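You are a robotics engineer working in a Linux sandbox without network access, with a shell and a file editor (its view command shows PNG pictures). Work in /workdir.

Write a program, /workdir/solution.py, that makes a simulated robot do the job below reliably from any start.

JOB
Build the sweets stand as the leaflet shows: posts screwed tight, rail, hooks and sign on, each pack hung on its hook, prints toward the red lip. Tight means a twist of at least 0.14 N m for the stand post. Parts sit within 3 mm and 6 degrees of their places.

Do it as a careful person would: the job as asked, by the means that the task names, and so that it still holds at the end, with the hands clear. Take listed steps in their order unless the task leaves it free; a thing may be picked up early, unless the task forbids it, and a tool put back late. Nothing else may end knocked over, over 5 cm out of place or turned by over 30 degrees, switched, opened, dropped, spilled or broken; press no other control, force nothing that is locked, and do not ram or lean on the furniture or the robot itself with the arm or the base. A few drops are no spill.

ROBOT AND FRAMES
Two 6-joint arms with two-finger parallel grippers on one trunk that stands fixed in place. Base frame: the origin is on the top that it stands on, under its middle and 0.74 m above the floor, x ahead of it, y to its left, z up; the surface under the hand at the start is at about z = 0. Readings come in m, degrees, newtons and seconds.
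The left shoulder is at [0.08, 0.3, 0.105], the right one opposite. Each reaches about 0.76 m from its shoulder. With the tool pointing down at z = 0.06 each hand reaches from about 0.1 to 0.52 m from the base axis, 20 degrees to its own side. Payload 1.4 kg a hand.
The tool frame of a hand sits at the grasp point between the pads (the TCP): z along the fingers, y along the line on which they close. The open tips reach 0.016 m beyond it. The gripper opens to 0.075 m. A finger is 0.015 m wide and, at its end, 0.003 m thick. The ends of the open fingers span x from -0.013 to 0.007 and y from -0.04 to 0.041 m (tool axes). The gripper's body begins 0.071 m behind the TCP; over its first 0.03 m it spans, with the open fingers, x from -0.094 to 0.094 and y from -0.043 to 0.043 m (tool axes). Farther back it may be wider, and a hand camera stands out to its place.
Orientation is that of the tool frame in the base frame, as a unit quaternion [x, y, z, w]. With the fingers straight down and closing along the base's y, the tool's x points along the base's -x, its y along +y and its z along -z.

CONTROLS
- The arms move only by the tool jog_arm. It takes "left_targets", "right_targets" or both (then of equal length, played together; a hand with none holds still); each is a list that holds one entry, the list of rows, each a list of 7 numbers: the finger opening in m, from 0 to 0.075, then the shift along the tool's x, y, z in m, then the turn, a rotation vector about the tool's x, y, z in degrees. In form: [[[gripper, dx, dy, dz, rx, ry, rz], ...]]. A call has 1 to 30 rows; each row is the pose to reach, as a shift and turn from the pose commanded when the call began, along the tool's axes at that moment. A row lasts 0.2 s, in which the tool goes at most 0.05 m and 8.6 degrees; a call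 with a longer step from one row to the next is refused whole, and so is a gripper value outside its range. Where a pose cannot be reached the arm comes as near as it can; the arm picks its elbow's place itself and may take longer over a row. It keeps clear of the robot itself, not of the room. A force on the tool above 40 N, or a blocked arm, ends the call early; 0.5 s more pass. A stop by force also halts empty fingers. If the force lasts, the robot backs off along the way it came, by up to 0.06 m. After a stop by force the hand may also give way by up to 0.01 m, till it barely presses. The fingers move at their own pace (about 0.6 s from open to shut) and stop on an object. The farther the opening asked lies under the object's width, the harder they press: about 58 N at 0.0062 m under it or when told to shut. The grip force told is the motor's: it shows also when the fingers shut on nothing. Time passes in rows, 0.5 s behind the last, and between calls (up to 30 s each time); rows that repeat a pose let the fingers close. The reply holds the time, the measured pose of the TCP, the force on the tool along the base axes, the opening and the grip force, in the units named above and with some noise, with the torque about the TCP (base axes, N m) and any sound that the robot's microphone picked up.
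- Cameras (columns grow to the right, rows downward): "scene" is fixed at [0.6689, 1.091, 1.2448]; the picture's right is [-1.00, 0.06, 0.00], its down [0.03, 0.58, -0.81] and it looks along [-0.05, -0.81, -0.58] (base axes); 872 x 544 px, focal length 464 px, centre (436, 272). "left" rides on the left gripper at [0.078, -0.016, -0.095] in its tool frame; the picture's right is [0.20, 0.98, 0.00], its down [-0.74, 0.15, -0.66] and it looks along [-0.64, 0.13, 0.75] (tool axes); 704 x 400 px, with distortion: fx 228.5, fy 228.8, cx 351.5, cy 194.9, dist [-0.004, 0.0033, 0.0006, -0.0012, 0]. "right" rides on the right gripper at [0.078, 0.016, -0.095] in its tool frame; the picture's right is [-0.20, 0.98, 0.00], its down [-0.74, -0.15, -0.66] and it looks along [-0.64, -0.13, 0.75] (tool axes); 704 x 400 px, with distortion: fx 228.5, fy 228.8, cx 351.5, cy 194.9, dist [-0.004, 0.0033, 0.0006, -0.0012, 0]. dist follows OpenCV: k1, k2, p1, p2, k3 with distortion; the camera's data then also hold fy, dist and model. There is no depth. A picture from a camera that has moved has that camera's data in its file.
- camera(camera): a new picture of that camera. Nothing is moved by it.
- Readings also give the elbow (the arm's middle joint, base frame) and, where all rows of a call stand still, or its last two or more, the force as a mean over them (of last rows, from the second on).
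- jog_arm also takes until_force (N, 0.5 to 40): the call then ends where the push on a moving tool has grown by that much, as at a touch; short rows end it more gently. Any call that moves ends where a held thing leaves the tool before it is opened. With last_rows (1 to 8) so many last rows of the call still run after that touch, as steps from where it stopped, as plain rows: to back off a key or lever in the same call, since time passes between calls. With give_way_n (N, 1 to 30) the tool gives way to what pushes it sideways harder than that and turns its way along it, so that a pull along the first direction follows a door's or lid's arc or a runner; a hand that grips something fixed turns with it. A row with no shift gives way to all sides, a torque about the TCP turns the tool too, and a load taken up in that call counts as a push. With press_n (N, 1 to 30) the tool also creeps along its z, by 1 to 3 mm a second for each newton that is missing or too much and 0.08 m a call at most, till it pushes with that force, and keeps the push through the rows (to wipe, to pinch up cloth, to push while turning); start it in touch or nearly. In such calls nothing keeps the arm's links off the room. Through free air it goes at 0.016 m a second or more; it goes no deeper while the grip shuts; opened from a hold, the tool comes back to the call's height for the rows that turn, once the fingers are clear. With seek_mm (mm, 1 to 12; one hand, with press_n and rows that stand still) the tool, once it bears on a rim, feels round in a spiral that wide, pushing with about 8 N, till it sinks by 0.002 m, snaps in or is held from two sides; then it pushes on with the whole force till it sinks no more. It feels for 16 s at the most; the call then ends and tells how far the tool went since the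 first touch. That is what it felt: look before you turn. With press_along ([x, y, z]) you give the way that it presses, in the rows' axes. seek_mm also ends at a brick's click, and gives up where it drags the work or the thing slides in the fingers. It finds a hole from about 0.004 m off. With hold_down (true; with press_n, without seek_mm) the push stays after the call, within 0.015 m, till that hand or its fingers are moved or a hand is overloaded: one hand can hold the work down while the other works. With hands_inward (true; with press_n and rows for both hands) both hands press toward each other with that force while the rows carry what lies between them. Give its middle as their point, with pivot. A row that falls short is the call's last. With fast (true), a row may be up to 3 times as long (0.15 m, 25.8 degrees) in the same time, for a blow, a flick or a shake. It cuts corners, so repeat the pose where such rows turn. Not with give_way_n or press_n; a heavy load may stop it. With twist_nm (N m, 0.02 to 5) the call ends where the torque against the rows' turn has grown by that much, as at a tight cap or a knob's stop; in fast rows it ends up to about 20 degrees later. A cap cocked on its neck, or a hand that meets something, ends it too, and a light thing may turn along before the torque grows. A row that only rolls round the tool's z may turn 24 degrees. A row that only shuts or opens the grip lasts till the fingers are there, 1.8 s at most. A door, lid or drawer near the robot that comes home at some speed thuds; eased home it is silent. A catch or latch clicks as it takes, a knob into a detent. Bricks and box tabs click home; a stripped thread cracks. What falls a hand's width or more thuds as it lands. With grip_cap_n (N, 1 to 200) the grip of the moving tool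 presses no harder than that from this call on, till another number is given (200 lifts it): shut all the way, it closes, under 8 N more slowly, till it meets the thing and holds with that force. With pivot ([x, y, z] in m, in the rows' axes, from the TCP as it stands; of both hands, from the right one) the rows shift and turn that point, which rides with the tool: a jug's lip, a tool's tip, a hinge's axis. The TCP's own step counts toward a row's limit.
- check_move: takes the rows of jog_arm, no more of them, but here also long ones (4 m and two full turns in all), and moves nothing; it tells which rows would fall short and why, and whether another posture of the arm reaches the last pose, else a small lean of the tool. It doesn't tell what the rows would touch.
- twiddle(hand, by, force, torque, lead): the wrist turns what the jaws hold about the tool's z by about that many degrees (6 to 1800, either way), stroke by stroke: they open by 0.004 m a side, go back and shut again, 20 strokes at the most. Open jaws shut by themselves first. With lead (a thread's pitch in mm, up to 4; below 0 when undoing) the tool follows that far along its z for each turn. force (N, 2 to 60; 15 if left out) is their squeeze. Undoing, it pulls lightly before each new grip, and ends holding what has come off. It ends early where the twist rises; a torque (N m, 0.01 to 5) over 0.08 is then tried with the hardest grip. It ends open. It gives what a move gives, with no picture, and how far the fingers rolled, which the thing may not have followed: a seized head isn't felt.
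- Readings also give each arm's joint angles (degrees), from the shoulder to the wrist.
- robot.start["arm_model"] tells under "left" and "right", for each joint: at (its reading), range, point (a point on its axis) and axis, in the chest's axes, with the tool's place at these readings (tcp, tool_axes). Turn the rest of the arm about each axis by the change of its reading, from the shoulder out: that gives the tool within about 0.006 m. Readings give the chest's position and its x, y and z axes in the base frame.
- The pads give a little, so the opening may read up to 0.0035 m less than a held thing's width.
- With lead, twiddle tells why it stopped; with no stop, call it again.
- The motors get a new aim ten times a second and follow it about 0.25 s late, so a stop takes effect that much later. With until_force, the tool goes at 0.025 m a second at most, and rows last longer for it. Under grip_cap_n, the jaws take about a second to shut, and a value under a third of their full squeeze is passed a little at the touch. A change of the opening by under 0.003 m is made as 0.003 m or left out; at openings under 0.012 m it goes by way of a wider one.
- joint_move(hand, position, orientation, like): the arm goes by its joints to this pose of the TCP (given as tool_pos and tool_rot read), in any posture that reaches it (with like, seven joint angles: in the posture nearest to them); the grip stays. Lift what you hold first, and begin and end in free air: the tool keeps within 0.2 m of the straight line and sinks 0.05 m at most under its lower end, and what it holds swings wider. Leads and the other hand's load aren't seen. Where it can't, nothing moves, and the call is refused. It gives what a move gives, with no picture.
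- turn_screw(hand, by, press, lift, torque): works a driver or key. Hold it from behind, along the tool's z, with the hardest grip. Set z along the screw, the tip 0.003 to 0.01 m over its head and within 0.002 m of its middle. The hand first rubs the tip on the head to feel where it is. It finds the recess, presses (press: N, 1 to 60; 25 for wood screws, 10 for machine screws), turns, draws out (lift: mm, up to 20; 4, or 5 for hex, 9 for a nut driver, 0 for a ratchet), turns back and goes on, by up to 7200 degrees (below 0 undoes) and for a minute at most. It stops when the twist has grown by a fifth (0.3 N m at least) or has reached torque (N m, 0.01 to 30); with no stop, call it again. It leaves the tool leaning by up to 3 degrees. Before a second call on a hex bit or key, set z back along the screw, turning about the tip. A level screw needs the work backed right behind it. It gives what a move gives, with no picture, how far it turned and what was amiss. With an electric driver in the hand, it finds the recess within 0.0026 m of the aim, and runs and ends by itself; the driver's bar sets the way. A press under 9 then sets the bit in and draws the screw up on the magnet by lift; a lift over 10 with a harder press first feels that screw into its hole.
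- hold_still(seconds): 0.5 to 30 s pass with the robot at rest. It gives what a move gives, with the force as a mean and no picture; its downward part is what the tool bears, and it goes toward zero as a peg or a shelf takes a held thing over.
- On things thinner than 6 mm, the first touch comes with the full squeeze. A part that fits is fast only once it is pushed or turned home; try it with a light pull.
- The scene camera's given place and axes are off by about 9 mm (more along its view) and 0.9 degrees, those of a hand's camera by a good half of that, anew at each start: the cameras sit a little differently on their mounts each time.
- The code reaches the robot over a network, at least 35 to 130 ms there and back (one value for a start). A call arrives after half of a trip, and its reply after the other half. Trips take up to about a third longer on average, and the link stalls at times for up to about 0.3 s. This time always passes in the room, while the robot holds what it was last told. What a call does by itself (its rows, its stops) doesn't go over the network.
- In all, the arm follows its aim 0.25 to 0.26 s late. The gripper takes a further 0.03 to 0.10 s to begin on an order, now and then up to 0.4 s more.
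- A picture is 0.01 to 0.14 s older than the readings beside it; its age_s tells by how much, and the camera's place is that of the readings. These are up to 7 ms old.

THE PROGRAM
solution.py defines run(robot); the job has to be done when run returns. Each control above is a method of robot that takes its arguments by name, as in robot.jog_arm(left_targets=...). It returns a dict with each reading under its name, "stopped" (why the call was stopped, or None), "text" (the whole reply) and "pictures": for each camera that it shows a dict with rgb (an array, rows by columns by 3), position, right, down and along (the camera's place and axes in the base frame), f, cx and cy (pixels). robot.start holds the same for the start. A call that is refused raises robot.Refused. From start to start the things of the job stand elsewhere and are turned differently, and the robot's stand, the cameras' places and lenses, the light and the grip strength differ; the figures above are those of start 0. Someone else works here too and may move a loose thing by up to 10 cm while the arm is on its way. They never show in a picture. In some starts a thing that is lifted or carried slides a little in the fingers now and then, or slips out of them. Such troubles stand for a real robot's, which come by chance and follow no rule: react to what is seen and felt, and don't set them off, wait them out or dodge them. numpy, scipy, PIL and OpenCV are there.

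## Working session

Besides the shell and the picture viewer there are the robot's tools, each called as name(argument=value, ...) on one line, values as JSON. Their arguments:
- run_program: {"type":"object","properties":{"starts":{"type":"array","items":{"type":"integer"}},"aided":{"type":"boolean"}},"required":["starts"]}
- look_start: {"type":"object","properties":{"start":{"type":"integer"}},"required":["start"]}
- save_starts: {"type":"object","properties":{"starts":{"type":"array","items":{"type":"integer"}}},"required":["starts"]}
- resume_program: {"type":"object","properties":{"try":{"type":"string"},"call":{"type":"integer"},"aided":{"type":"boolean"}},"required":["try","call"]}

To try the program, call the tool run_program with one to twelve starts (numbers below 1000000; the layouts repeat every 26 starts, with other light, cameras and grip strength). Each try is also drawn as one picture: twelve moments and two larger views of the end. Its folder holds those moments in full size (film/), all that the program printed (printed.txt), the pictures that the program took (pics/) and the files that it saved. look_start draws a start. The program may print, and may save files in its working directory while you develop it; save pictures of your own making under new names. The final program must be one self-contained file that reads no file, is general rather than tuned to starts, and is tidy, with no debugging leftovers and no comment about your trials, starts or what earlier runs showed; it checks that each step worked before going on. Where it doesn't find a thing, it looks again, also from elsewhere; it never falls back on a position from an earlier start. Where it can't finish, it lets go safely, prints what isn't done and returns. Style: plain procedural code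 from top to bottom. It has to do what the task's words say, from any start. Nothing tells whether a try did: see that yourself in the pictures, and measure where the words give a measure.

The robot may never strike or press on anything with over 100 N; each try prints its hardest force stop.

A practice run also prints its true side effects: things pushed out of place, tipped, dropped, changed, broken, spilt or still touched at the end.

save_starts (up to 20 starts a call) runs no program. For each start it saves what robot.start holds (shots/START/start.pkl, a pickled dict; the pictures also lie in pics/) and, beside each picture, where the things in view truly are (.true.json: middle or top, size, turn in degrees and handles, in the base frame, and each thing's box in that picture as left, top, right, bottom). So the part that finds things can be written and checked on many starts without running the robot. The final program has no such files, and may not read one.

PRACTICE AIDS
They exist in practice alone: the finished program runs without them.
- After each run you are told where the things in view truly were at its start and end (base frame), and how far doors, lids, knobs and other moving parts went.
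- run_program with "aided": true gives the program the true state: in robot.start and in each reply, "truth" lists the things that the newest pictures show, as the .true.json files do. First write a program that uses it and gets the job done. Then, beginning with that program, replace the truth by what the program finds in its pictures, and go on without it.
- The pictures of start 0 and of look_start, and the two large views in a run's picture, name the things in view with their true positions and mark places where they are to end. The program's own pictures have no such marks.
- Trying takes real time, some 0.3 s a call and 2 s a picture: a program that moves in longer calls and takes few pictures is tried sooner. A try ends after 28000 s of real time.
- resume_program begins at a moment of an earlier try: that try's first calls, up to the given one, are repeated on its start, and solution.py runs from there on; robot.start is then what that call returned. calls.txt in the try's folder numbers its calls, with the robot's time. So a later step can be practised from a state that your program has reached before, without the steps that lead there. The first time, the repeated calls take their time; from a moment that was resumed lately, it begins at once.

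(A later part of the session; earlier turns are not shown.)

```bash
cd /workdir; python3 -c "
import json,pickle
for s in [20, 21, 22, 23, 24, 25, 26, 27, 28, 100, 1000, 5003, 77777, 123456, 999999]:
    t=json.load(open(f'shots/{s}/pics/000_scene.true.json'))['things']
    st=pickle.load(open(f'shots/{s}/start.pkl','rb'))
    print(s, st['pictures']['scene']['position'], st['pictures']['scene']['f'], [k for k in st if 'head' in k])
    print('   ', '; '.join(f\"{x['name'][:9]} {x['centre'][0]:.3f},{x['centre'][1]:.3f},{x['yaw']:.0f}\" for x in t if x['name'][:3] in ('hoo','hea','haw','min','sta','swe')))
print([x for x in json.load(open('shots/2/pics/000_scene.true.json'))['things'] if 'foot' in x['name']])
"
```

```text
20 [ 2.2962 -3.0695  1.3056] 747.3 []
    hook rail 0.325,-0.034,89; header si 0.400,-0.034,91; haw flake 0.270,-0.279,94; mint drop 0.355,-0.369,87; stand pos 0.170,-0.279,90; stand pos 0.170,0.211,90; hook bloc 0.293,0.238,90; sweets st 0.285,-0.034,90; stand foo 0.225,-0.034,90
21 [1.2605 1.0858 1.4482] 747.3 []
    hook rail 0.325,-0.034,89; header si 0.400,-0.034,91; haw flake 0.270,-0.279,94; mint drop 0.355,-0.369,87; stand pos 0.170,-0.279,90; stand pos 0.170,0.211,90; hook bloc 0.293,0.238,90; sweets st 0.285,-0.034,90
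22 [0.837  1.225  0.9784] 461.0 []
    hook rail 0.325,-0.034,89; header si 0.400,-0.034,91; haw flake 0.270,-0.279,94; mint drop 0.355,-0.369,87; stand pos 0.170,-0.279,90; stand pos 0.170,0.211,90; hook bloc 0.293,0.238,90; sweets st 0.285,-0.034,90
23 [-0.0739  0.0027  0.6327] 408.5 ['head pan, tilt']
    hook rail 0.325,-0.034,89; header si 0.400,-0.034,91; haw flake 0.270,-0.279,94; mint drop 0.355,-0.369,87; stand pos 0.170,-0.279,90; stand pos 0.170,0.211,90; hook bloc 0.293,0.238,90; sweets st 0.285,-0.034,90
24 [0.7612 1.1813 1.1441] 437.6 []
    hook rail 0.325,-0.034,89; header si 0.400,-0.034,91; haw flake 0.270,-0.279,94; mint drop 0.355,-0.369,87; stand pos 0.170,-0.279,90; stand pos 0.170,0.211,90; hook bloc 0.293,0.238,90; sweets st 0.285,-0.034,90
25 [ 2.0642 -3.3363  0.723 ] 719.3 []
    hook rail 0.325,-0.034,89; header si 0.400,-0.034,91; haw flake 0.270,-0.279,94; mint drop 0.355,-0.369,87; stand pos 0.170,-0.279,90; hook bloc 0.293,0.238,90; sweets st 0.285,-0.034,90; stand foo 0.225,-0.034,90
26 [ 2.2317 -3.2693  0.7472] 747.3 []
    hook rail 0.325,-0.034,89; header si 0.400,-0.034,91; haw flake 0.270,-0.279,94; mint drop 0.355,-0.369,87; stand pos 0.170,-0.279,91; stand pos 0.170,0.211,90; hook bloc 0.293,0.238,90; sweets st 0.285,-0.034,90; stand foo 0.225,-0.034,90
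27 [0.6299 1.1163 1.1998] 469.9 []
    hook rail 0.325,-0.034,89; header si 0.400,-0.034,91; haw flake 0.270,-0.279,94; mint drop 0.355,-0.369,87; stand pos 0.170,-0.279,90; stand pos 0.170,0.211,90; hook bloc 0.293,0.238,90; sweets st 0.285,-0.034,90
28 [0.6199 1.1755 1.0594] 478.5 []
    hook rail 0.325,-0.034,89; header si 0.400,-0.034,91; haw flake 0.270,-0.279,94; mint drop 0.355,-0.369,87; stand pos 0.170,-0.279,89; stand pos 0.170,0.211,90; hook bloc 0.293,0.238,90; sweets st 0.285,-0.034,90
100 [-0.088  -0.0165  0.6182] 397.1 ['head pan, tilt']
    hook rail 0.325,-0.034,89; header si 0.400,-0.034,91; haw flake 0.270,-0.279,94; mint drop 0.355,-0.369,87; stand pos 0.170,-0.279,90; stand pos 0.170,0.211,90; hook bloc 0.293,0.238,90; sweets st 0.285,-0.034,90
1000 [0.6003 1.1998 0.9793] 480.6 []
    hook rail 0.325,-0.034,89; header si 0.400,-0.034,91; haw flake 0.270,-0.279,94; mint drop 0.355,-0.369,87; stand pos 0.170,-0.279,90; stand pos 0.170,0.211,90; hook bloc 0.293,0.238,90; sweets st 0.285,-0.034,90
5003 [0.9638 1.2581 1.0363] 419.5 []
    hook rail 0.325,-0.034,89; header si 0.400,-0.034,91; haw flake 0.270,-0.279,94; mint drop 0.355,-0.369,87; stand pos 0.170,-0.279,90; stand pos 0.170,0.211,90; hook bloc 0.293,0.238,90; sweets st 0.285,-0.034,90
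77777 [0.7049 1.0371 1.4372] 444.7 []
    hook rail 0.325,-0.034,89; header si 0.400,-0.034,91; haw flake 0.270,-0.279,94; mint drop 0.355,-0.369,87; stand pos 0.170,-0.279,90; stand pos 0.170,0.211,90; hook bloc 0.293,0.238,90; sweets st 0.285,-0.034,90
123456 [-0.09   -0.005   0.6149] 361.0 ['head pan, tilt']
    hook rail 0.325,-0.034,89; header si 0.400,-0.034,91; haw flake 0.270,-0.279,94; mint drop 0.355,-0.369,87; stand pos 0.170,-0.279,90; stand pos 0.170,0.211,90; hook bloc 0.293,0.238,90; sweets st 0.285,-0.034,90
999999 [0.7457 0.9586 1.5246] 747.3 []
    hook rail 0.325,-0.034,89; header si 0.400,-0.034,91; haw flake 0.270,-0.279,94; mint drop 0.355,-0.369,87; stand pos 0.170,-0.279,90; stand pos 0.170,0.211,90; hook bloc 0.293,0.238,90; sweets st 0.285,-0.034,90
[{'name': 'stand foot', 'centre': [0.225, -0.034, 0.019], 'size': [0.37, 0.099, 0.022], 'yaw': 90.0, 'tilt': 0, 'foot_top_z': [0.008, 0.03], 'box': [544, 308, 604, 350]}]
```

View /workdir/runs/004_start15/pics/000_scene.png

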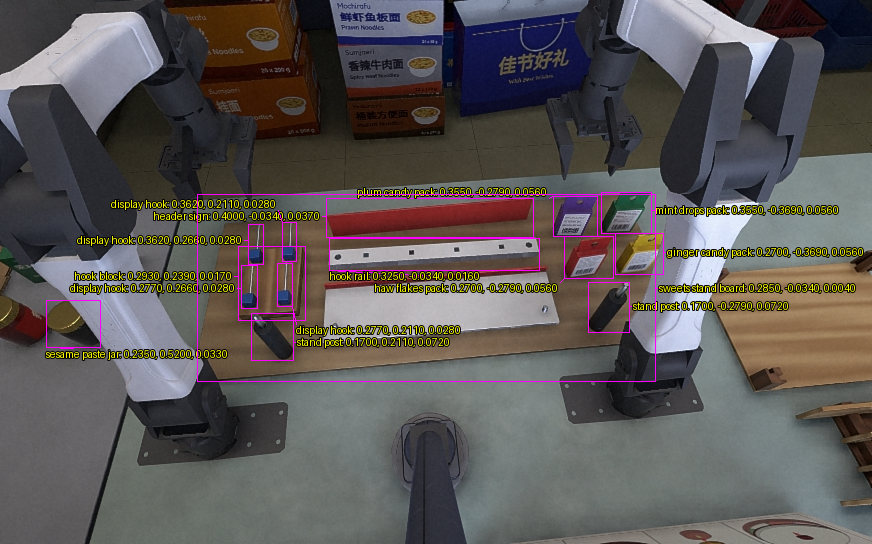

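```bash
cd /workdir; python3 -c "
import cv2,pickle,numpy as np
st=pickle.load(open('shots/15/start.pkl','rb'))
im=st['pictures']['scene']['rgb'][170:400,190:690,::-1]
cv2.imwrite('v/a.png',cv2.resize(im,None,fx=3.5,fy=3.5,interpolation=cv2.INTER_CUBIC))
st=pickle.load(open('shots/4/start.pkl','rb'))
im=st['pictures']['scene']['rgb'][:,:,::-1]
cv2.imwrite('v/b.png',cv2.resize(im,None,fx=2,fy=2,interpolation=cv2.INTER_CUBIC))
"
```

```text
(no output)
```

View /workdir/v/a.png

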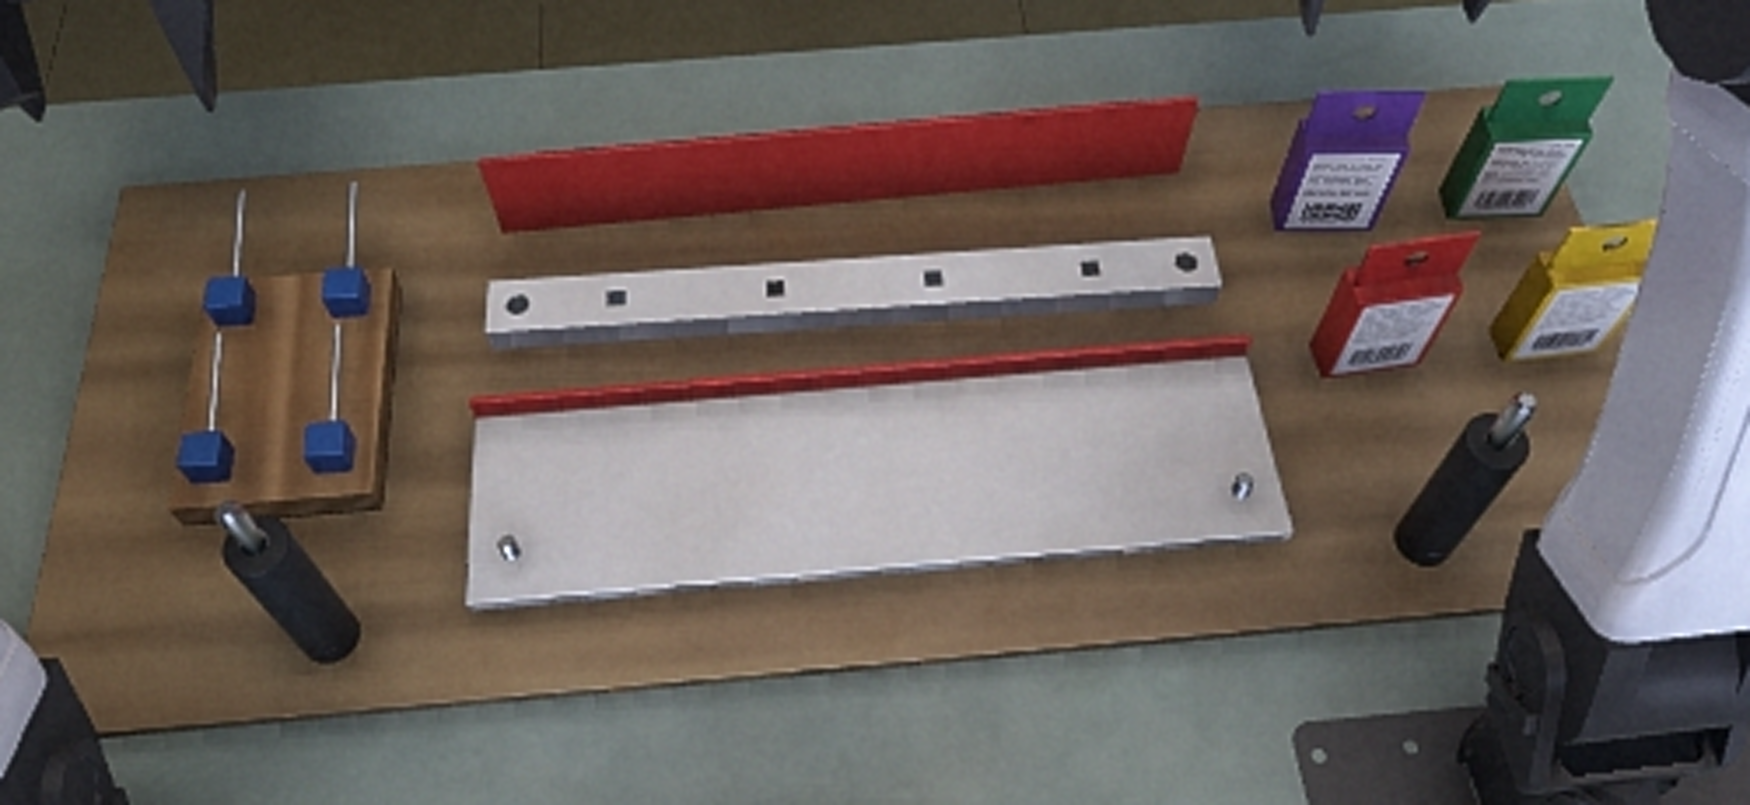

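View /workdir/v/b.png

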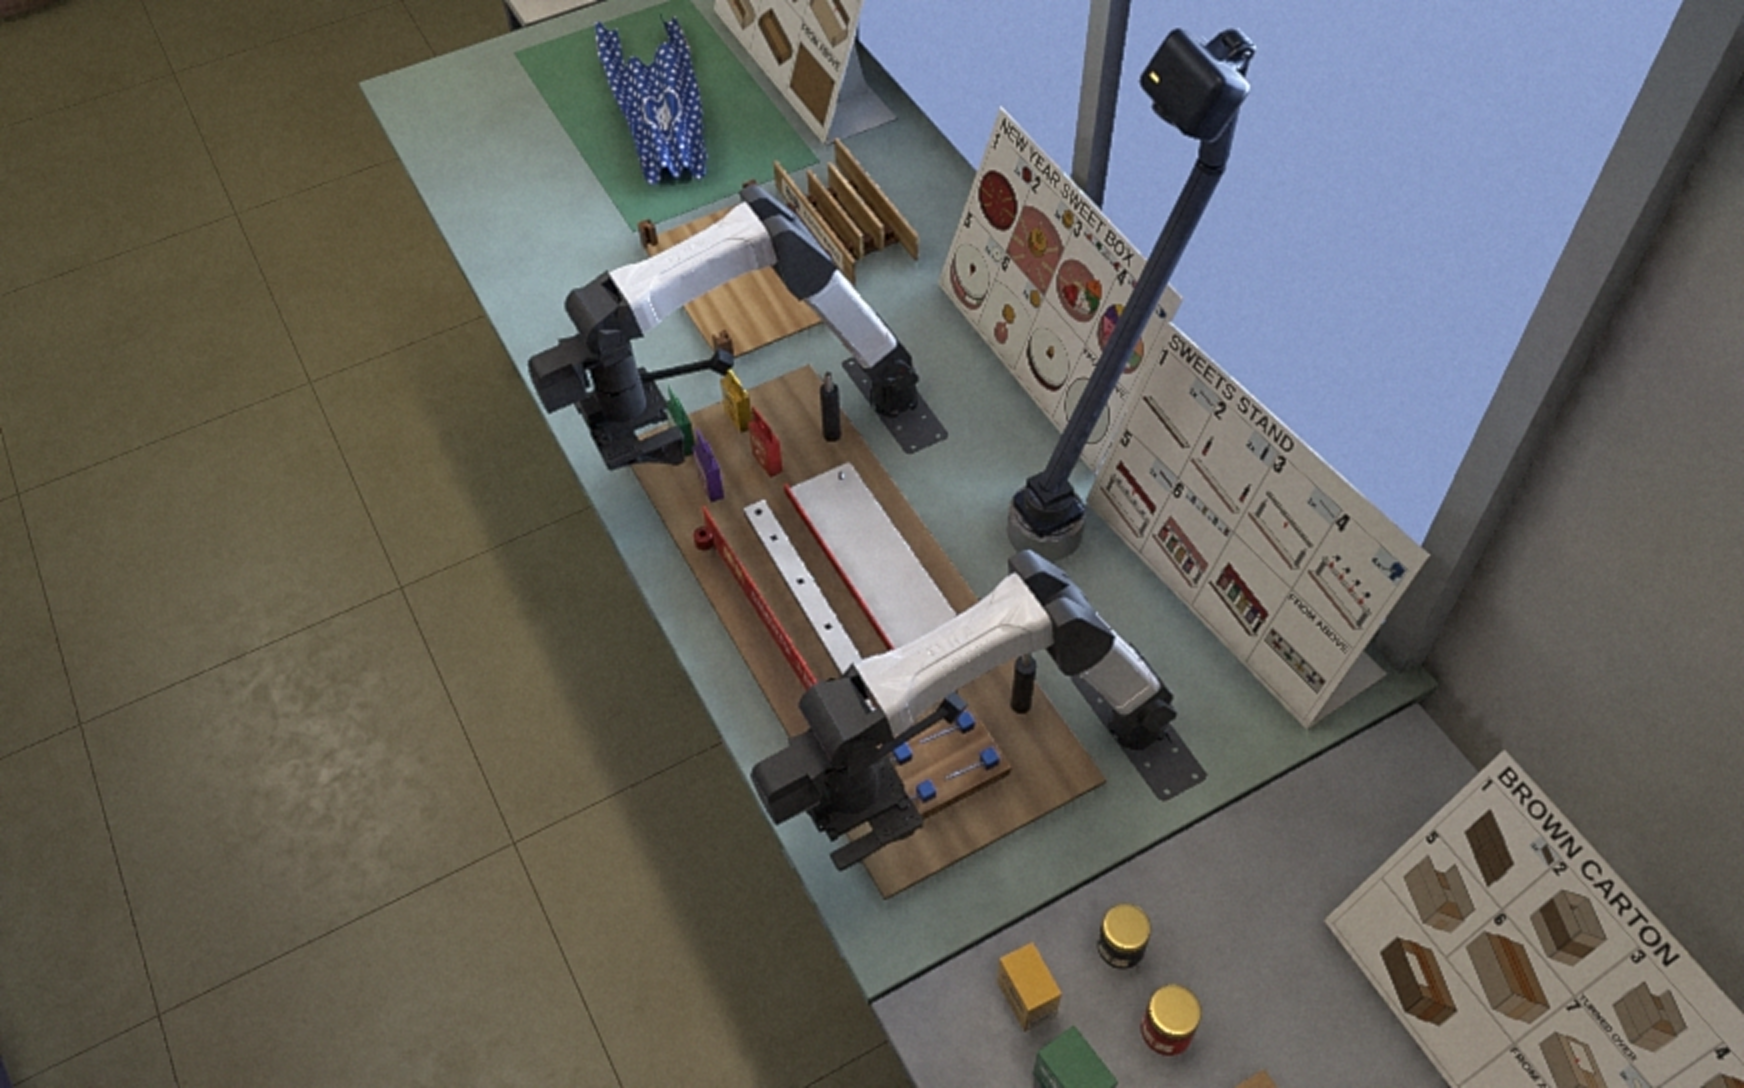

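```bash
cd /workdir; mkdir -p dev; cat > dev/kin.py <<'EOF'
import numpy as np, pickle
from scipy.spatial.transform import Rotation as Rot
from scipy.optimize import least_squares
ST=pickle.load(open('/workdir/shots/0/start.pkl','rb'))
IDX=[0,1,3,4,5,6]
def fk(hand,q,st=ST,frames=False):
    m=st['arm_model'][hand]
    R=np.eye(3);t=np.zeros(3);pts=[]
    for i in range(7):
        p=np.array(m['point'][i]);pts.append(R@p+t+np.array([0,0,0.105]))
        a=np.array(m['axis'][i])
        if not a.any(): continue
        Ri=Rot.from_rotvec(a/np.linalg.norm(a)*np.radians(q[i]-m['at'][i])).as_matrix()
        t=t+R@(p-Ri@p);R=R@Ri
    P=R@np.array(m['tcp'])+t+np.array([0,0,0.105]);RR=R@np.array(m['tool_axes']).T
    return (P,RR,pts) if frames else (P,RR)
def ik(hand,P,R,q0=None,st=ST):
    m=st['arm_model'][hand]
    rg=np.array(m['range'])[IDX]
    q=np.array(m['at'] if q0 is None else q0,float)
    def f(x):
        qq=q.copy();qq[IDX]=x
        p,r=fk(hand,qq,st)
        return np.r_[(p-P)*1000,Rot.from_matrix(r@R.T).as_rotvec()*200]
    s=least_squares(f,np.clip(q[IDX],rg[:,0]+1e-3,rg[:,1]-1e-3),bounds=(rg[:,0],rg[:,1]))
    q[IDX]=s.x
    return q,np.linalg.norm(s.fun[:3]),np.degrees(np.linalg.norm(s.fun[3:])/200)
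DOWN=np.diag([-1.,1,-1])
def ori(yaw=0,pitch=0,roll=0):
    # pitch>0: fingers lean toward +x (hand's body toward -x)
    return (Rot.from_euler('z',yaw,degrees=True)*Rot.from_euler('y',-pitch,degrees=True)*Rot.from_euler('x',roll,degrees=True)).as_matrix()@DOWN
EOF
cd dev; python3 -c "
from kin import *
np.set_printoptions(precision=1,suppress=True,linewidth=200)
for name,P in [('post pick',(0.17,0.211,0.10)),('stud',(0.195,0.13,0.12)),('stud hi',(0.195,0.13,0.14)),('stud hi2',(0.195,0.13,0.18)),('mid',(0.195,-0.034,0.14)),('mid hi',(0.195,-0.034,0.2)),('hook far',(0.195,-0.154,0.16)),('hook far hi',(0.195,-0.154,0.19)),('sign',(0.39,-0.034,0.06)),('sign up',(0.39,-0.034,0.2))]:
  for yaw in (-120,-90,-60,-30,0,30,60,90):
    q,e,a=ik('left',np.array(P),ori(yaw))
    print(name,yaw,q[IDX],round(e,1),round(a,1))
"

```

```text
post pick -120 [ 55.3 -26.5 130.5  76.   90.  -64.7] 0.0 0.0
post pick -90 [ 50.4 -22.1 128.   74.1  90.  -39.6] 0.0 0.0
post pick -60 [ 43.9 -19.6 126.4  73.2  90.  -16.1] 0.0 0.0
post pick -30 [ 36.8 -19.2 126.1  73.   90.    6.8] 0.0 0.0
post pick 0 [ 30.  -20.9 127.2  73.7  90.   30. ] 0.0 0.0
post pick 30 [ 24.3 -24.5 129.4  75.1  90.   54.3] 0.0 0.0
post pick 60 [ 21.1 -29.7 132.1  77.6  90.   81.1] 0.0 0.0
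post pick 90 [ 22.2 -35.3 134.6  80.8  90.  112.2] 0.0 0.0
stud -120 [ 61.5  -7.7 112.9  74.8  90.  -58.5] 0.0 0.0
stud -90 [ 57.8  -4.1 109.7  74.4  90.  -32.3] 0.0 0.0
stud -60 [ 53.   -2.5 108.2  74.3  90.   -7. ] 0.0 0.0
stud -30 [ 48.   -2.9 108.6  74.3  90.   17.9] 0.0 0.0
stud 0 [ 43.5  -5.5 111.   74.5  90.   43.5] 0.0 0.0
stud 30 [ 40.5  -9.7 114.6  75.1  90.   70.5] 0.0 0.0
stud 60 [ 40.  -14.8 118.5  76.2  90.  100. ] 0.0 0.0
stud 90 [ 33.2 -19.  122.2  77.   85.9 118. ] 17.6 6.6
stud hi -120 [ 61.5  -7.6 108.3  79.3  90.  -58.5] 0.0 0.0
stud hi -90 [ 57.8  -4.1 105.1  79.   90.  -32.3] 0.0 0.0
stud hi -60 [ 53.   -2.4 103.6  78.9  90.   -7. ] 0.0 0.0
stud hi -30 [ 48.   -2.9 104.   78.9  90.   17.9] 0.0 0.0
stud hi 0 [ 43.5  -5.5 106.4  79.1  90.   43.5] 0.0 0.0
stud hi 30 [ 40.5  -9.6 110.   79.6  90.   70.5] 0.0 0.0
stud hi 60 [ 40.  -14.6 113.8  80.7  90.  100. ] 0.0 0.0
stud hi 90 [ 33.2 -18.8 117.5  81.5  85.9 118. ] 17.6 6.6
stud hi2 -120 [ 61.5  -6.7  98.5  88.   90.  -58.5] 0.8 0.2
stud hi2 -90 [ 57.8  -3.   95.   88.   90.  -32.2] 0.1 0.0
stud hi2 -60 [53.  -1.4 93.4 88.  90.  -7. ] 0.0 0.0
stud hi2 -30 [48.  -1.8 93.8 88.  90.  17.9] 0.0 0.0
stud hi2 0 [43.5 -4.4 96.3 88.  90.  43.5] 0.3 0.1
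stud hi2 30 [ 40.5  -8.8 100.4  88.   89.9  70.4] 1.3 0.4
stud hi2 60 [ 39.9 -14.1 105.1  88.   89.8  99.8] 3.4 1.0
stud hi2 90 [ 33.2 -18.5 109.3  88.   85.7 118. ] 17.8 6.9
mid -120 [ 73.1  27.   67.6  85.4  90.  -46.9] 0.0 0.0
mid -90 [ 70.3  30.4  62.4  87.1  90.  -19.7] 0.0 0.0
mid -60 [67.1 31.1 61.4 87.5 90.   7.1] 0.0 0.0
mid -30 [64.1 28.9 64.8 86.3 90.  34.1] 0.0 0.0
mid 0 [61.8 24.4 71.4 84.2 90.  61.8] 0.0 0.0
mid 30 [61.  19.  79.  82.1 90.  91. ] 0.0 0.0
mid 60 [ 60.5  14.2  85.3  80.5  88.9 118. ] 4.9 2.7
mid 90 [ 49.8  12.6  89.2  80.2  79.6 118. ] 44.0 24.1
mid hi -120 [ 73.4  21.7  64.3  88.   90.7 -47. ] 15.2 6.1
mid hi -90 [ 70.5  23.7  61.4  88.   90.3 -19.7] 17.6 6.9
mid hi -60 [67.1 24.1 60.8 88.  89.9  7.1] 18.1 7.0
mid hi -30 [63.8 22.8 62.7 88.  89.5 34.1] 16.5 6.5
mid hi 0 [61.5 19.9 66.5 88.  89.3 61.8] 13.5 5.6
mid hi 30 [60.7 16.  71.5 88.  89.4 90.9] 10.4 4.5
mid hi 60 [ 60.3  12.3  76.1  88.   88.4 118. ] 9.4 4.5
mid hi 90 [ 49.6  10.6  80.   88.   79.4 118. ] 45.4 24.2
hook far -120 [ 77.4  45.7  36.1  88.   90.7 -43.6] 25.8 10.3
hook far -90 [ 75.   47.2  33.4  88.   90.3 -15.5] 29.8 11.4
hook far -60 [72.2 47.3 33.2 88.  89.7 12.6] 30.0 11.5
hook far -30 [69.7 45.9 35.7 88.  89.3 40.7] 26.3 10.4
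hook far 0 [68.2 43.3 40.2 88.  89.2 69.2] 20.4 8.6
hook far 30 [67.9 39.8 45.7 88.  89.3 98.6] 14.4 6.5
hook far 60 [ 66.   37.5  49.7  88.   86.7 118. ] 16.9 10.0
hook far 90 [ 58.8  36.4  53.3  88.   78.6 118. ] 50.2 33.1
hook far hi -120 [ 77.5  42.4  36.5  88.   91.  -43.9] 33.0 13.2
hook far hi -90 [ 75.   43.8  33.9  88.   90.4 -15.6] 37.2 14.3
hook far hi -60 [72.2 43.9 33.7 88.  89.7 12.6] 37.5 14.4
hook far hi -30 [69.6 42.6 36.2 88.  89.  40.9] 33.6 13.4
hook far hi 0 [68.1 40.  40.6 88.  88.8 69.4] 27.4 11.6
hook far hi 30 [67.8 36.6 45.9 88.  89.  98.9] 21.1 9.5
hook far hi 60 [ 65.9  34.3  49.8  88.   86.5 118. ] 22.1 11.9
hook far hi 90 [ 58.6  33.1  53.3  88.   78.6 118. ] 53.3 33.6
sign -120 [ 50.4  54.2  40.2  85.6  90.  -69.6] 0.0 0.0
sign -90 [ 48.9  59.   31.4  88.   90.1 -41.2] 4.0 1.6
sign -60 [ 46.6  60.5  28.7  88.   90.1 -13.5] 7.5 2.8
sign -30 [44.  60.5 28.7 88.  89.9 14.1] 7.4 2.8
sign 0 [41.7 59.  31.6 88.  89.9 41.9] 3.9 1.5
sign 30 [40.3 53.9 40.8 85.3 90.  70.3] 0.0 0.0
sign 60 [ 40.   45.3  56.3  78.4  90.  100. ] 0.0 0.0
sign 90 [ 37.6  41.1  64.1  75.1  86.6 118. ] 14.4 10.2
sign up -120 [ 50.9  38.2  41.8  88.   91.3 -70.6] 28.7 12.2
sign up -90 [ 49.3  40.8  37.3  88.   91.1 -42.1] 34.9 14.0
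sign up -60 [ 46.8  42.2  34.8  88.   90.4 -13.8] 38.9 15.0
sign up -30 [43.9 42.1 34.9 88.  89.6 14.4] 38.8 15.0
sign up 0 [41.3 40.7 37.4 88.  88.9 42.7] 34.8 13.9
sign up 30 [39.8 38.1 41.9 88.  88.7 71.3] 28.5 12.2
sign up 60 [ 39.7  34.7  47.2  88.   88.9 100.8] 22.4 10.2
sign up 90 [ 37.2  32.6  50.9  88.   86.  118. ] 24.8 13.4
```

```bash
cd /workdir/dev; python3 -c "
from kin import *
np.set_printoptions(precision=3,suppress=True,linewidth=200)
def ray(p,u,v):
    d=p['along']+p['right']*(u-p['cx'])/p['f']+p['down']*(v-p['cy'])/p['f']
    return p['position'],d/np.linalg.norm(d)
def tri(rs):
    A=sum(np.eye(3)-np.outer(d,d) for o,d in rs);b=sum((np.eye(3)-np.outer(d,d))@o for o,d in rs)
    return np.linalg.solve(A,b)
p0=ST['pictures']['scene']
p4=pickle.load(open('../shots/4/start.pkl','rb'))['pictures']['scene']
for a,b in [((688.75,298),(1172/2,323/2)),((778,403),(1428/2,553/2)),((707,470.5),(1310/2,727/2)),((641,360),(1090/2,500/2))]:
    print(tri([ray(p0,*a),ray(p4,*b)]))
"

```

```text
[-0.143  0.056  0.376]
[-0.189  0.428  0.353]
[-0.078  0.458  0.13 ]
[-0.037  0.096  0.161]
```

```bash
cd /workdir/dev; cat >> kin.py <<'EOF'
def cam_in_tool(hand,st=ST):
    p=st['pictures'][hand];R=Rot.from_quat(st[hand+'_tool_rot']).as_matrix()
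    return R.T@(p['position']-np.array(st[hand+'_tool_pos'])),R.T@np.c_[p['right'],p['down'],p['along']]
def lookat(hand,C,T,q0=None,st=ST,zmin=0.17):
    m=st['arm_model'][hand];rg=np.array(m['range'])[IDX]+np.array([4,-4])
    c,Rc=cam_in_tool(hand,st)
    d=np.array(T,float)-C;d/=np.linalg.norm(d)
    best=None
    rng=np.random.default_rng(0)
    for k in range(25):
        q=np.array(m['at'],float)
        x0=np.clip(q[IDX]+rng.normal(size=6)*np.array([40,10,20,20,30,70]),rg[:,0]+1e-3,rg[:,1]-1e-3)
        def f(x):
            qq=q.copy();qq[IDX]=x
            p,r=fk(hand,qq,st)
            return np.r_[(p+r@c-C)*1000,(r@Rc[:,2]-d)*300,(x-q[IDX])*0.02,max(0,zmin-p[2])*1000]
        s=least_squares(f,x0,bounds=(rg[:,0],rg[:,1]))
        if best is None or s.cost<best.cost: best=s
    q[IDX]=best.x
    return q,best.cost,fk(hand,q,st)
EOF
python3 -c "
from kin import *
import json
np.set_printoptions(precision=3,suppress=True,linewidth=200)
out=[]
for hand,C,T,zm in [('left',(0.1,0.12,0.33),(-0.15,0.2,0.15),0.17),('left',(0.0,0.12,0.28),(-0.15,0.2,0.13),0.17),('left',(-0.02,0.16,0.22),(-0.13,0.2,0.08),0.12),('left',(0.0,0.48,0.25),(-0.15,0.33,0.13),0.15),('left',(-0.02,0.45,0.2),(-0.13,0.33,0.08),0.1)]:
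    q,c,(P,R)=lookat(hand,np.array(C),T,zmin=zm)
    print(q,c,P,R[:,2],R[:,0])
"

```

```text
[ 117.588  -44.986    0.     109.329   84.      76.68  -114.   ] 371.87591136354496 [-0.019  0.147  0.253] [-0.441 -0.346 -0.828] [ 0.576 -0.816  0.034]
[146.447 -25.459   0.    108.056  84.     87.54  -84.642] 6.489917749495413 [-0.081  0.162  0.198] [-0.217 -0.092 -0.972] [ 0.617 -0.784 -0.063]
[ 88.561  19.554   0.    141.938  84.     22.263  12.093] 3.459873438497811 [-0.095  0.188  0.126] [-0.934  0.321 -0.157] [-0.085  0.227  0.97 ]
[-136.642  -33.506    0.     113.923   84.     110.382   87.719] 6.400628206002443 [-0.075  0.405  0.188] [-0.422 -0.08  -0.903] [ 0.603  0.719 -0.346]
[-78.017  14.211   0.    159.788  84.    150.203 -59.486] 35.41118408195911 [-0.09   0.377  0.12 ] [-0.95  -0.295 -0.103] [-0.289  0.701  0.652]
```

```bash
cd /workdir/dev; cat > gen_look.py <<'EOF'
from kin import *
np.set_printoptions(precision=3,suppress=True,linewidth=200)
L=[]
for hand,C,T,zm in [('left',(0.14,0.1,0.33),(-0.12,0.2,0.12),0.2),('left',(0.06,0.12,0.32),(-0.15,0.2,0.13),0.2),('left',(0.02,0.13,0.28),(-0.15,0.2,0.1),0.18),('left',(0.03,0.15,0.24),(-0.13,0.2,0.06),0.15)]:
    q,c,(P,R)=lookat(hand,np.array(C),T,zmin=zm)
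    print(q,c,P,R[:,2],R[:,0])
    L.append((hand,P.round(4).tolist(),Rot.from_matrix(R).as_quat().round(4).tolist(),q.round(1).tolist()))
open('../solution.py','w').write(f'''
import numpy as np
L={L!r}
def run(robot):
    r=robot.joint_move(hand='left',position=[0.3,0.2,0.25],orientation=[0.0,0.966,0.0,0.259])
    print(r['text'])
    for hand,P,Q,q in L:
        try:
            r=robot.joint_move(hand=hand,position=P,orientation=Q,like=q)
            print(r['text'])
            r=robot.camera(camera=hand)
            print(r['text'], r.keys())
        except robot.Refused as e:
            print('refused',e)
''')
EOF
python3 gen_look.py
```

```text
[ 110.56   -36.718    0.     109.237   84.      79.433 -114.   ] 2077.094971553215 [0.001 0.117 0.23 ] [-0.309 -0.302 -0.902] [ 0.686 -0.727  0.008]
[ 127.588  -44.327    0.     111.197   84.      83.116 -112.47 ] 7.074452506946776 [-0.028  0.152  0.24 ] [-0.39  -0.31  -0.867] [ 0.491 -0.867  0.089]
[146.868 -28.811   0.    111.437  84.     91.937 -81.089] 6.516837347844509 [-0.061  0.162  0.193] [-0.175 -0.155 -0.972] [ 0.672 -0.74  -0.003]
[143.419 -20.685   0.    115.483  84.     88.518 -65.778] 5.868131771580021 [-0.049  0.174  0.15 ] [-0.032  0.008 -0.999] [ 0.872 -0.488 -0.032]
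```

run_program(starts=[0], aided=true)

```text
start 0: the program ran to its end; ended at 6 s after 9 calls; force stops 0; side effects: none; picture: runs/005_start0/film.png
truly, at the start (base frame, m): hook rail middle [0.325, -0.034, 0.016], turned 89.0 degrees; header sign middle [0.4, -0.034, 0.037], turned 91.0 degrees; display hook middle [0.362, 0.211, 0.028], turned 90.0 degrees; haw flakes pack middle [0.27, -0.279, 0.056], turned 94.0 degrees; display hook middle [0.362, 0.266, 0.028], turned 90.0 degrees; mint drops pack middle [0.355, -0.369, 0.056], turned 87.0 degrees; display hook middle [0.277, 0.211, 0.028], turned 90.0 degrees; ginger candy pack middle [0.27, -0.369, 0.056], turned 92.0 degrees; display hook middle [0.277, 0.266, 0.028], turned 90.0 degrees; plum candy pack middle [0.355, -0.279, 0.056], turned 85.0 degrees; stand post middle [0.17, -0.279, 0.072], turned 91.0 degrees; stand post middle [0.17, 0.211, 0.072], turned 90.0 degrees; hook block middle [0.293, 0.238, 0.017], turned 90.0 degrees; spice box middle [0.355, 0.517, 0.035], turned 87.0 degrees; sesame paste jar middle [0.235, 0.52, 0.033], turned 94.0 degrees; sweets stand board middle [0.285, -0.034, 0.004], turned 90.0 degrees
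truly, at the end (base frame, m): hook rail middle [0.325, -0.034, 0.016], turned 89.0 degrees; header sign middle [0.4, -0.034, 0.037], turned 91.0 degrees; display hook middle [0.362, 0.211, 0.028], turned 90.0 degrees; haw flakes pack middle [0.27, -0.279, 0.056], turned 94.0 degrees; display hook middle [0.362, 0.266, 0.028], turned 90.0 degrees; mint drops pack middle [0.355, -0.369, 0.056], turned 87.0 degrees; display hook middle [0.277, 0.211, 0.028], turned 90.0 degrees; ginger candy pack middle [0.27, -0.369, 0.056], turned 92.0 degrees; display hook middle [0.277, 0.266, 0.028], turned 90.0 degrees; plum candy pack middle [0.355, -0.279, 0.056], turned 85.0 degrees; stand post middle [0.17, -0.279, 0.072], turned 91.0 degrees; stand post middle [0.17, 0.211, 0.072], turned 90.0 degrees; sweets stand leaflet middle [-0.17, 0.185, 0.145], turned 91.0 degrees; sweets stand board middle [0.285, -0.034, 0.004], turned 90.0 degrees; stand foot middle [0.225, -0.034, 0.019], turned 90.0 degrees; hook block middle [0.293, 0.238, 0.017], turned 90.0 degrees
 [-0.0002, -0.0001, 0.1049]
chest axes: [[1.0, 0.0, 0.0], [0.0, 1.0, 0.0], [0.0, 0.0, 1.0]]
taken dict_keys(['stopped', 'text', 'taken', 'truth', 'pictures'])
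time: 4.1
left_tool_pos: [-0.0282, 0.1514, 0.2419]
left_tool_rot: [0.829, -0.494, -0.094, 0.244]
left_force: [0.9, 0.5, 1.4]
left_wrist_torque: [0.02, 0.01, 0.02]
left_width: 0.0751
left_finger_force: 0.0
left_joint angles: [127.1, -44.3, 0.0, 111.0, 83.8, 82.7, -112.5]
left_elbow: [0.159, 0.4311, 0.2938]
right_tool_pos: [0.3985, -0.2956, 0.1216]
right_tool_rot: [-0.004, 1.0, 0.004, -0.007]
right_force: [0.8, 0.7, 0.2]
right_wrist_torque: [0.03, 0.01, -0.01]
right_width: 0.0751
right_finger_force: 0.0
right_joint angles: [0.5, 25.6, 0.0, 74.1, 81.1, 89.5, -0.1]
right_elbow: [0.1939, -0.2991, 0.343]
chest position: [-0.0002, -0.0001, 0.1049]
chest axes: [[1.0, 0.0, 0.0], [0.0, 1.0, 0.0], [0.0, 0.0, 1.0]]
taken dict_keys(['stopped', 'text', 'taken', 'truth', 'pictures'])
time: 5.2
left_tool_pos: [-0.0617, 0.1612, 0.1952]
left_tool_rot: [0.908, -0.401, -0.053, 0.114]
left_force: [1.7, -1.1, 2.1]
left_wrist_torque: [0.06, -0.03, -0.04]
left_width: 0.0751
left_finger_force: 0.1
left_joint angles: [146.7, -29.3, 0.0, 111.4, 83.5, 92.0, -81.2]
left_elbow: [0.151, 0.3602, 0.335]
right_tool_pos: [0.3985, -0.2956, 0.1217]
right_tool_rot: [-0.004, 1.0, 0.004, -0.007]
right_force: [1.3, 0.1, 0.3]
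right_wrist_torque: [0.01, -0.01, -0.04]
right_width: 0.0751
right_finger_force: 0.0
right_joint angles: [0.5, 25.6, 0.0, 74.1, 81.1, 89.5, -0.1]
right_elbow: [0.1939, -0.2991, 0.343]
chest position: [-0.0002, -0.0001, 0.1049]
chest axes: [[1.0, 0.0, 0.0], [0.0, 1.0, 0.0], [0.0, 0.0, 1.0]]
taken dict_keys(['stopped', 'text', 'taken', 'truth', 'pictures'])
time: 6.2
left_tool_pos: [-0.0508, 0.1734, 0.152]
left_tool_rot: [0.966, -0.258, -0.022, 0.006]
left_force: [0.7, 0.3, 0.0]
left_wrist_torque: [-0.04, 0.0, -0.04]
left_width: 0.0751
left_finger_force: 0.1
left_joint angles: [143.5, -21.2, 0.0, 115.2, 83.9, 88.4, -66.4]
left_elbow: [0.1208, 0.3451, 0.351]
right_tool_pos: [0.3985, -0.2956, 0.1216]
right_tool_rot: [-0.004, 1.0, 0.004, -0.007]
right_force: [-0.3, 0.5, 0.3]
right_wrist_torque: [0.03, 0.03, 0.04]
right_width: 0.0751
right_finger_force: 0.1
right_joint angles: [0.5, 25.6, 0.0, 74.1, 81.1, 89.5, -0.1]
right_elbow: [0.1939, -0.2991, 0.343]
chest position: [-0.0002, -0.0001, 0.1049]
chest axes: [[1.0, 0.0, 0.0], [0.0, 1.0, 0.0], [0.0, 0.0, 1.0]]
taken dict_keys(['stopped', 'text', 'taken', 'truth', 'pictures'])
```

```bash
cd /workdir; ls runs/005_start0 runs/005_start0/pics runs/005_start0/film; cat runs/005_start0/calls.txt | cut -c1-200; python3 -c "
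import cv2,glob,numpy as np
fs=sorted(glob.glob('runs/005_start0/pics/*left.png'));print(fs)
ims=[cv2.imread(f) for f in fs[-4:]]
cv2.imwrite('v/a.png',np.vstack([np.hstack(ims[:2]),np.hstack(ims[2:])]))
"; cat runs/005_start0/pics/*left.json | tail -c 1500
```

```text
runs/005_start0:
calls.txt
film
film.png
pics
printed.txt
solution.py

runs/005_start0/film:
00_0s.png
01_0s.png
02_0s.png
03_5s.png
04_5s.png
05_5s.png
06_5s.png
07_5s.png
08_5s.png
09_6s.png
10_6s.png
11_6s.png

runs/005_start0/pics:
000_left.json
000_left.png
000_right.json
000_right.png
000_scene.json
000_scene.png
003_left.json
003_left.png
005_left.json
005_left.png
008_left.json
008_left.png
010_left.json
010_left.png
1 1.2 s joint_move
2 3.0 s joint_move
3 3.1 s camera
4 4.1 s joint_move
5 4.2 s camera
6 5.2 s joint_move
7 5.3 s camera
8 6.2 s joint_move
9 6.3 s camera
['runs/005_start0/pics/000_left.png', 'runs/005_start0/pics/003_left.png', 'runs/005_start0/pics/005_left.png', 'runs/005_start0/pics/008_left.png', 'runs/005_start0/pics/010_left.png']
{"position": [0.3199, 0.2795, 0.2234], "right": [-0.2071, 0.9783, 0.0011], "down": [0.7518, 0.1585, 0.6401], "along": [0.626, 0.1333, -0.7684], "f": 228.5, "cx": 351.5, "cy": 194.9, "fy": 228.8, "dist": [-0.004, 0.0033, 0.0006, -0.0012, 0], "model": "radial", "age_s": 0.034}{"position": [0.0951, 0.0982, 0.3098], "right": [-0.4968, -0.7528, 0.4318], "down": [-0.4087, 0.6418, 0.6488], "along": [-0.7656, 0.1459, -0.6266], "f": 228.5, "cx": 351.5, "cy": 194.9, "fy": 228.8, "dist": [-0.004, 0.0033, 0.0006, -0.0012, 0], "model": "radial", "age_s": 0.029}{"position": [0.0605, 0.1198, 0.3208], "right": [-0.6556, -0.561, 0.5054], "down": [-0.2246, 0.7839, 0.5788], "along": [-0.7209, 0.266, -0.6399], "f": 228.5, "cx": 351.5, "cy": 194.9, "fy": 228.8, "dist": [-0.004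, 0.0033, 0.0006, -0.0012, 0], "model": "radial", "age_s": 0.045}{"position": [0.0203, 0.1301, 0.2812], "right": [-0.5635, -0.7894, 0.2436], "down": [-0.4831, 0.5541, 0.6779], "along": [-0.6701, 0.2643, -0.6936], "f": 228.5, "cx": 351.5, "cy": 194.9, "fy": 228.8, "dist": [-0.004, 0.0033, 0.0006, -0.0012, 0], "model": "radial", "age_s": 0.024}{"position": [0.0296, 0.1489, 0.2419], "right": [-0.3105, -0.9505, 0.0144], "down": [-0.6862, 0.2346, 0.6886], "along": [-0.6578, 0.2038, -0.725], "f": 228.5, "cx": 351.5, "cy": 194.9, "fy": 228.8, "dist": [-0.004, 0.0033, 0.0006, -0.0012, 0], "model": "radial", "age_s": 0.039}
```

View /workdir/v/a.png

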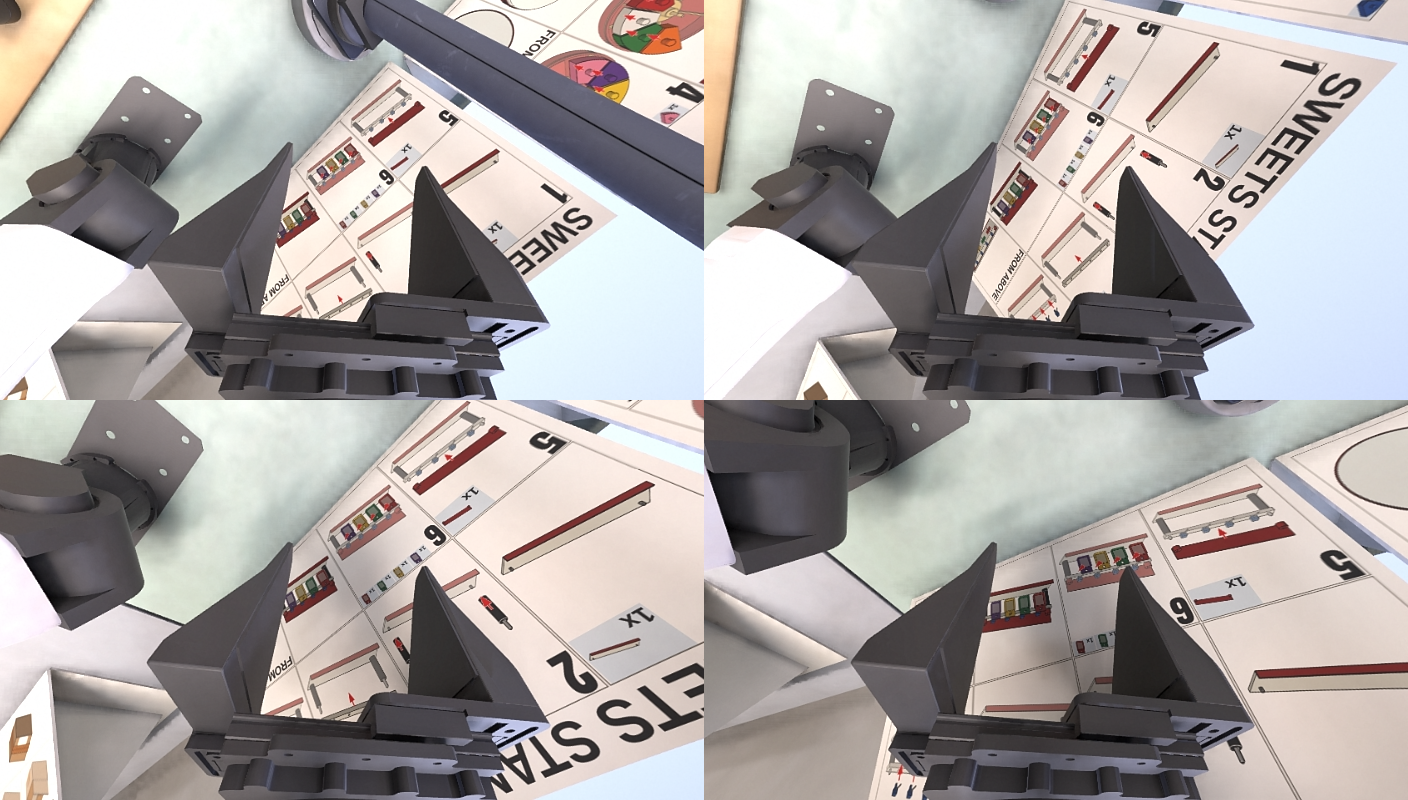

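```bash
cd /workdir/dev; cat > gen_look.py <<'EOF'
from kin import *
np.set_printoptions(precision=3,suppress=True,linewidth=200)
L=[]
# tool poses: camera behind TCP looks toward -x
for hand,P,yaw,pitch,q0 in [('left',(-0.07,0.17,0.14),-150,0,[143,-21,0,115,84,88,-66]),('left',(-0.085,0.21,0.15),-160,0,[143,-21,0,115,84,88,-66]),('left',(-0.085,0.25,0.15),-180,0,[160,-21,0,115,84,88,-66]),('left',(-0.085,0.29,0.15),-200,0,[170,-21,0,115,84,88,-66]),('left',(-0.12,0.27,0.25),-190,5,[170,-21,0,115,84,88,-66]),('left',(-0.12,0.2,0.25),-180,5,[170,-21,0,115,84,88,-66])]:
    R=ori(yaw,pitch)
    q,e,a=ik(hand,np.array(P),R,q0)
    print(q,e,a)
    P,R=fk(hand,q)
    L.append((hand,P.round(4).tolist(),Rot.from_matrix(R).as_quat().round(4).tolist(),q.round(1).tolist()))
open('../solution.py','w').write(f'''
import numpy as np
L={L!r}
def run(robot):
    r=robot.joint_move(hand='left',position=[0.3,0.2,0.25],orientation=[0.0,0.966,0.0,0.259])
    r=robot.joint_move(hand='left',position=[-0.028,0.152,0.24],orientation=[0.829, -0.494, -0.094, 0.244],like=[127.1, -44.3, 0.0, 111.0, 83.8, 82.7, -112.5])
    for hand,P,Q,q in L:
        try:
            r=robot.joint_move(hand=hand,position=P,orientation=Q,like=q)
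            r=robot.camera(camera=hand)
            print([t for t in r['truth'] if 'leaf' in t['name']])
        except robot.Refused as e:
            print('refused',e)
''')
EOF
python3 gen_look.py
```

```text
[137.876  -9.837   0.    110.149  79.687  90.005 -12.131] 1.5668999626985917e-12 1.4341348554061018e-13
[150.583 -12.42    0.    109.929  82.49   90.005  -9.424] 1.0008377311411683e-12 1.1924633604582886e-13
[165.177 -16.424   0.    112.882  83.541  90.005 -14.83 ] 3.610892649124533e-13 2.1383830033751317e-14
[173.    -18.791   0.    114.276  84.482  86.18  -26.102] 15.964482814519183 3.9294159391711023
[173.    -15.811   0.     94.677  88.     88.681 -16.623] 29.77310996625746 8.349083741655877
[155.112 -11.456   0.     90.901  88.     88.604 -24.584] 26.569520911665272 8.041322552374123
```

run_program(starts=[0], aided=true)

```text
start 0: the program ran to its end; ended at 10 s after 14 calls; force stops 0; side effects: none; picture: runs/006_start0/film.png
truly, at the start (base frame, m): hook rail middle [0.325, -0.034, 0.016], turned 89.0 degrees; header sign middle [0.4, -0.034, 0.037], turned 91.0 degrees; display hook middle [0.362, 0.211, 0.028], turned 90.0 degrees; haw flakes pack middle [0.27, -0.279, 0.056], turned 94.0 degrees; display hook middle [0.362, 0.266, 0.028], turned 90.0 degrees; mint drops pack middle [0.355, -0.369, 0.056], turned 87.0 degrees; display hook middle [0.277, 0.211, 0.028], turned 90.0 degrees; ginger candy pack middle [0.27, -0.369, 0.056], turned 92.0 degrees; display hook middle [0.277, 0.266, 0.028], turned 90.0 degrees; plum candy pack middle [0.355, -0.279, 0.056], turned 85.0 degrees; stand post middle [0.17, -0.279, 0.072], turned 91.0 degrees; stand post middle [0.17, 0.211, 0.072], turned 90.0 degrees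; hook block middle [0.293, 0.238, 0.017], turned 90.0 degrees; spice box middle [0.355, 0.517, 0.035], turned 87.0 degrees; sesame paste jar middle [0.235, 0.52, 0.033], turned 94.0 degrees; sweets stand board middle [0.285, -0.034, 0.004], turned 90.0 degrees
truly, at the end (base frame, m): hook rail middle [0.325, -0.034, 0.016], turned 89.0 degrees; header sign middle [0.4, -0.034, 0.037], turned 91.0 degrees; display hook middle [0.362, 0.211, 0.028], turned 90.0 degrees; haw flakes pack middle [0.27, -0.279, 0.056], turned 94.0 degrees; display hook middle [0.362, 0.266, 0.028], turned 90.0 degrees; mint drops pack middle [0.355, -0.369, 0.056], turned 87.0 degrees; display hook middle [0.277, 0.211, 0.028], turned 90.0 degrees; ginger candy pack middle [0.27, -0.369, 0.056], turned 92.0 degrees; display hook middle [0.277, 0.266, 0.028], turned 90.0 degrees; plum candy pack middle [0.355, -0.279, 0.056], turned 85.0 degrees; stand post middle [0.17, -0.279, 0.072], turned 91.0 degrees; stand post middle [0.17, 0.211, 0.072], turned 90.0 degrees; sweets stand leaflet middle [-0.2, 0.183, 0.145], turned 87.0 degrees; sweets stand board middle [0.285, -0.034, 0.004], turned 90.0 degrees; stand foot middle [0.225, -0.034, 0.019], turned 90.0 degrees; bag tray middle [0.145, -0.625, 0.022], turned 90.0 degrees
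[{'name': 'sweets stand leaflet', 'centre': [-0.189, 0.182, 0.145], 'size': [0.42, 0.136, 0.29], 'yaw': 90.0, 'tilt': 0, 'foot_top_z': [0.0, 0.29]}]
[{'name': 'sweets stand leaflet', 'centre': [-0.201, 0.183, 0.148], 'size': [0.42, 0.136, 0.29], 'yaw': 89.0, 'tilt': 2, 'foot_top_z': [0.0, 0.295]}]
[{'name': 'sweets stand leaflet', 'centre': [-0.204, 0.184, 0.148], 'size': [0.42, 0.136, 0.29], 'yaw': 88.0, 'tilt': 3, 'foot_top_z': [0.0, 0.297]}]
[{'name': 'sweets stand leaflet', 'centre': [-0.203, 0.184, 0.147], 'size': [0.42, 0.136, 0.29], 'yaw': 88.0, 'tilt': 2, 'foot_top_z': [0.0, 0.295]}]
[{'name': 'sweets stand leaflet', 'centre': [-0.201, 0.184, 0.146], 'size': [0.42, 0.136, 0.29], 'yaw': 88.0, 'tilt': 1, 'foot_top_z': [0.0, 0.292]}]
[{'name': 'sweets stand leaflet', 'centre': [-0.2, 0.183, 0.145], 'size': [0.42, 0.136, 0.29], 'yaw': 87.0, 'tilt': 0, 'foot_top_z': [0.0, 0.29]}]
```

```bash
cd /workdir; python3 -c "
import cv2,glob,numpy as np
fs=sorted(glob.glob('runs/006_start0/pics/*left.png'));print(fs)
ims=[cv2.imread(f)[::-1,::-1] for f in fs[-6:]]
cv2.imwrite('v/a.png',np.vstack([np.hstack(ims[:2]),np.hstack(ims[2:4]),np.hstack(ims[4:])]))
"
```

```text
['runs/006_start0/pics/000_left.png', 'runs/006_start0/pics/004_left.png', 'runs/006_start0/pics/007_left.png', 'runs/006_start0/pics/009_left.png', 'runs/006_start0/pics/011_left.png', 'runs/006_start0/pics/013_left.png', 'runs/006_start0/pics/015_left.png']
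```

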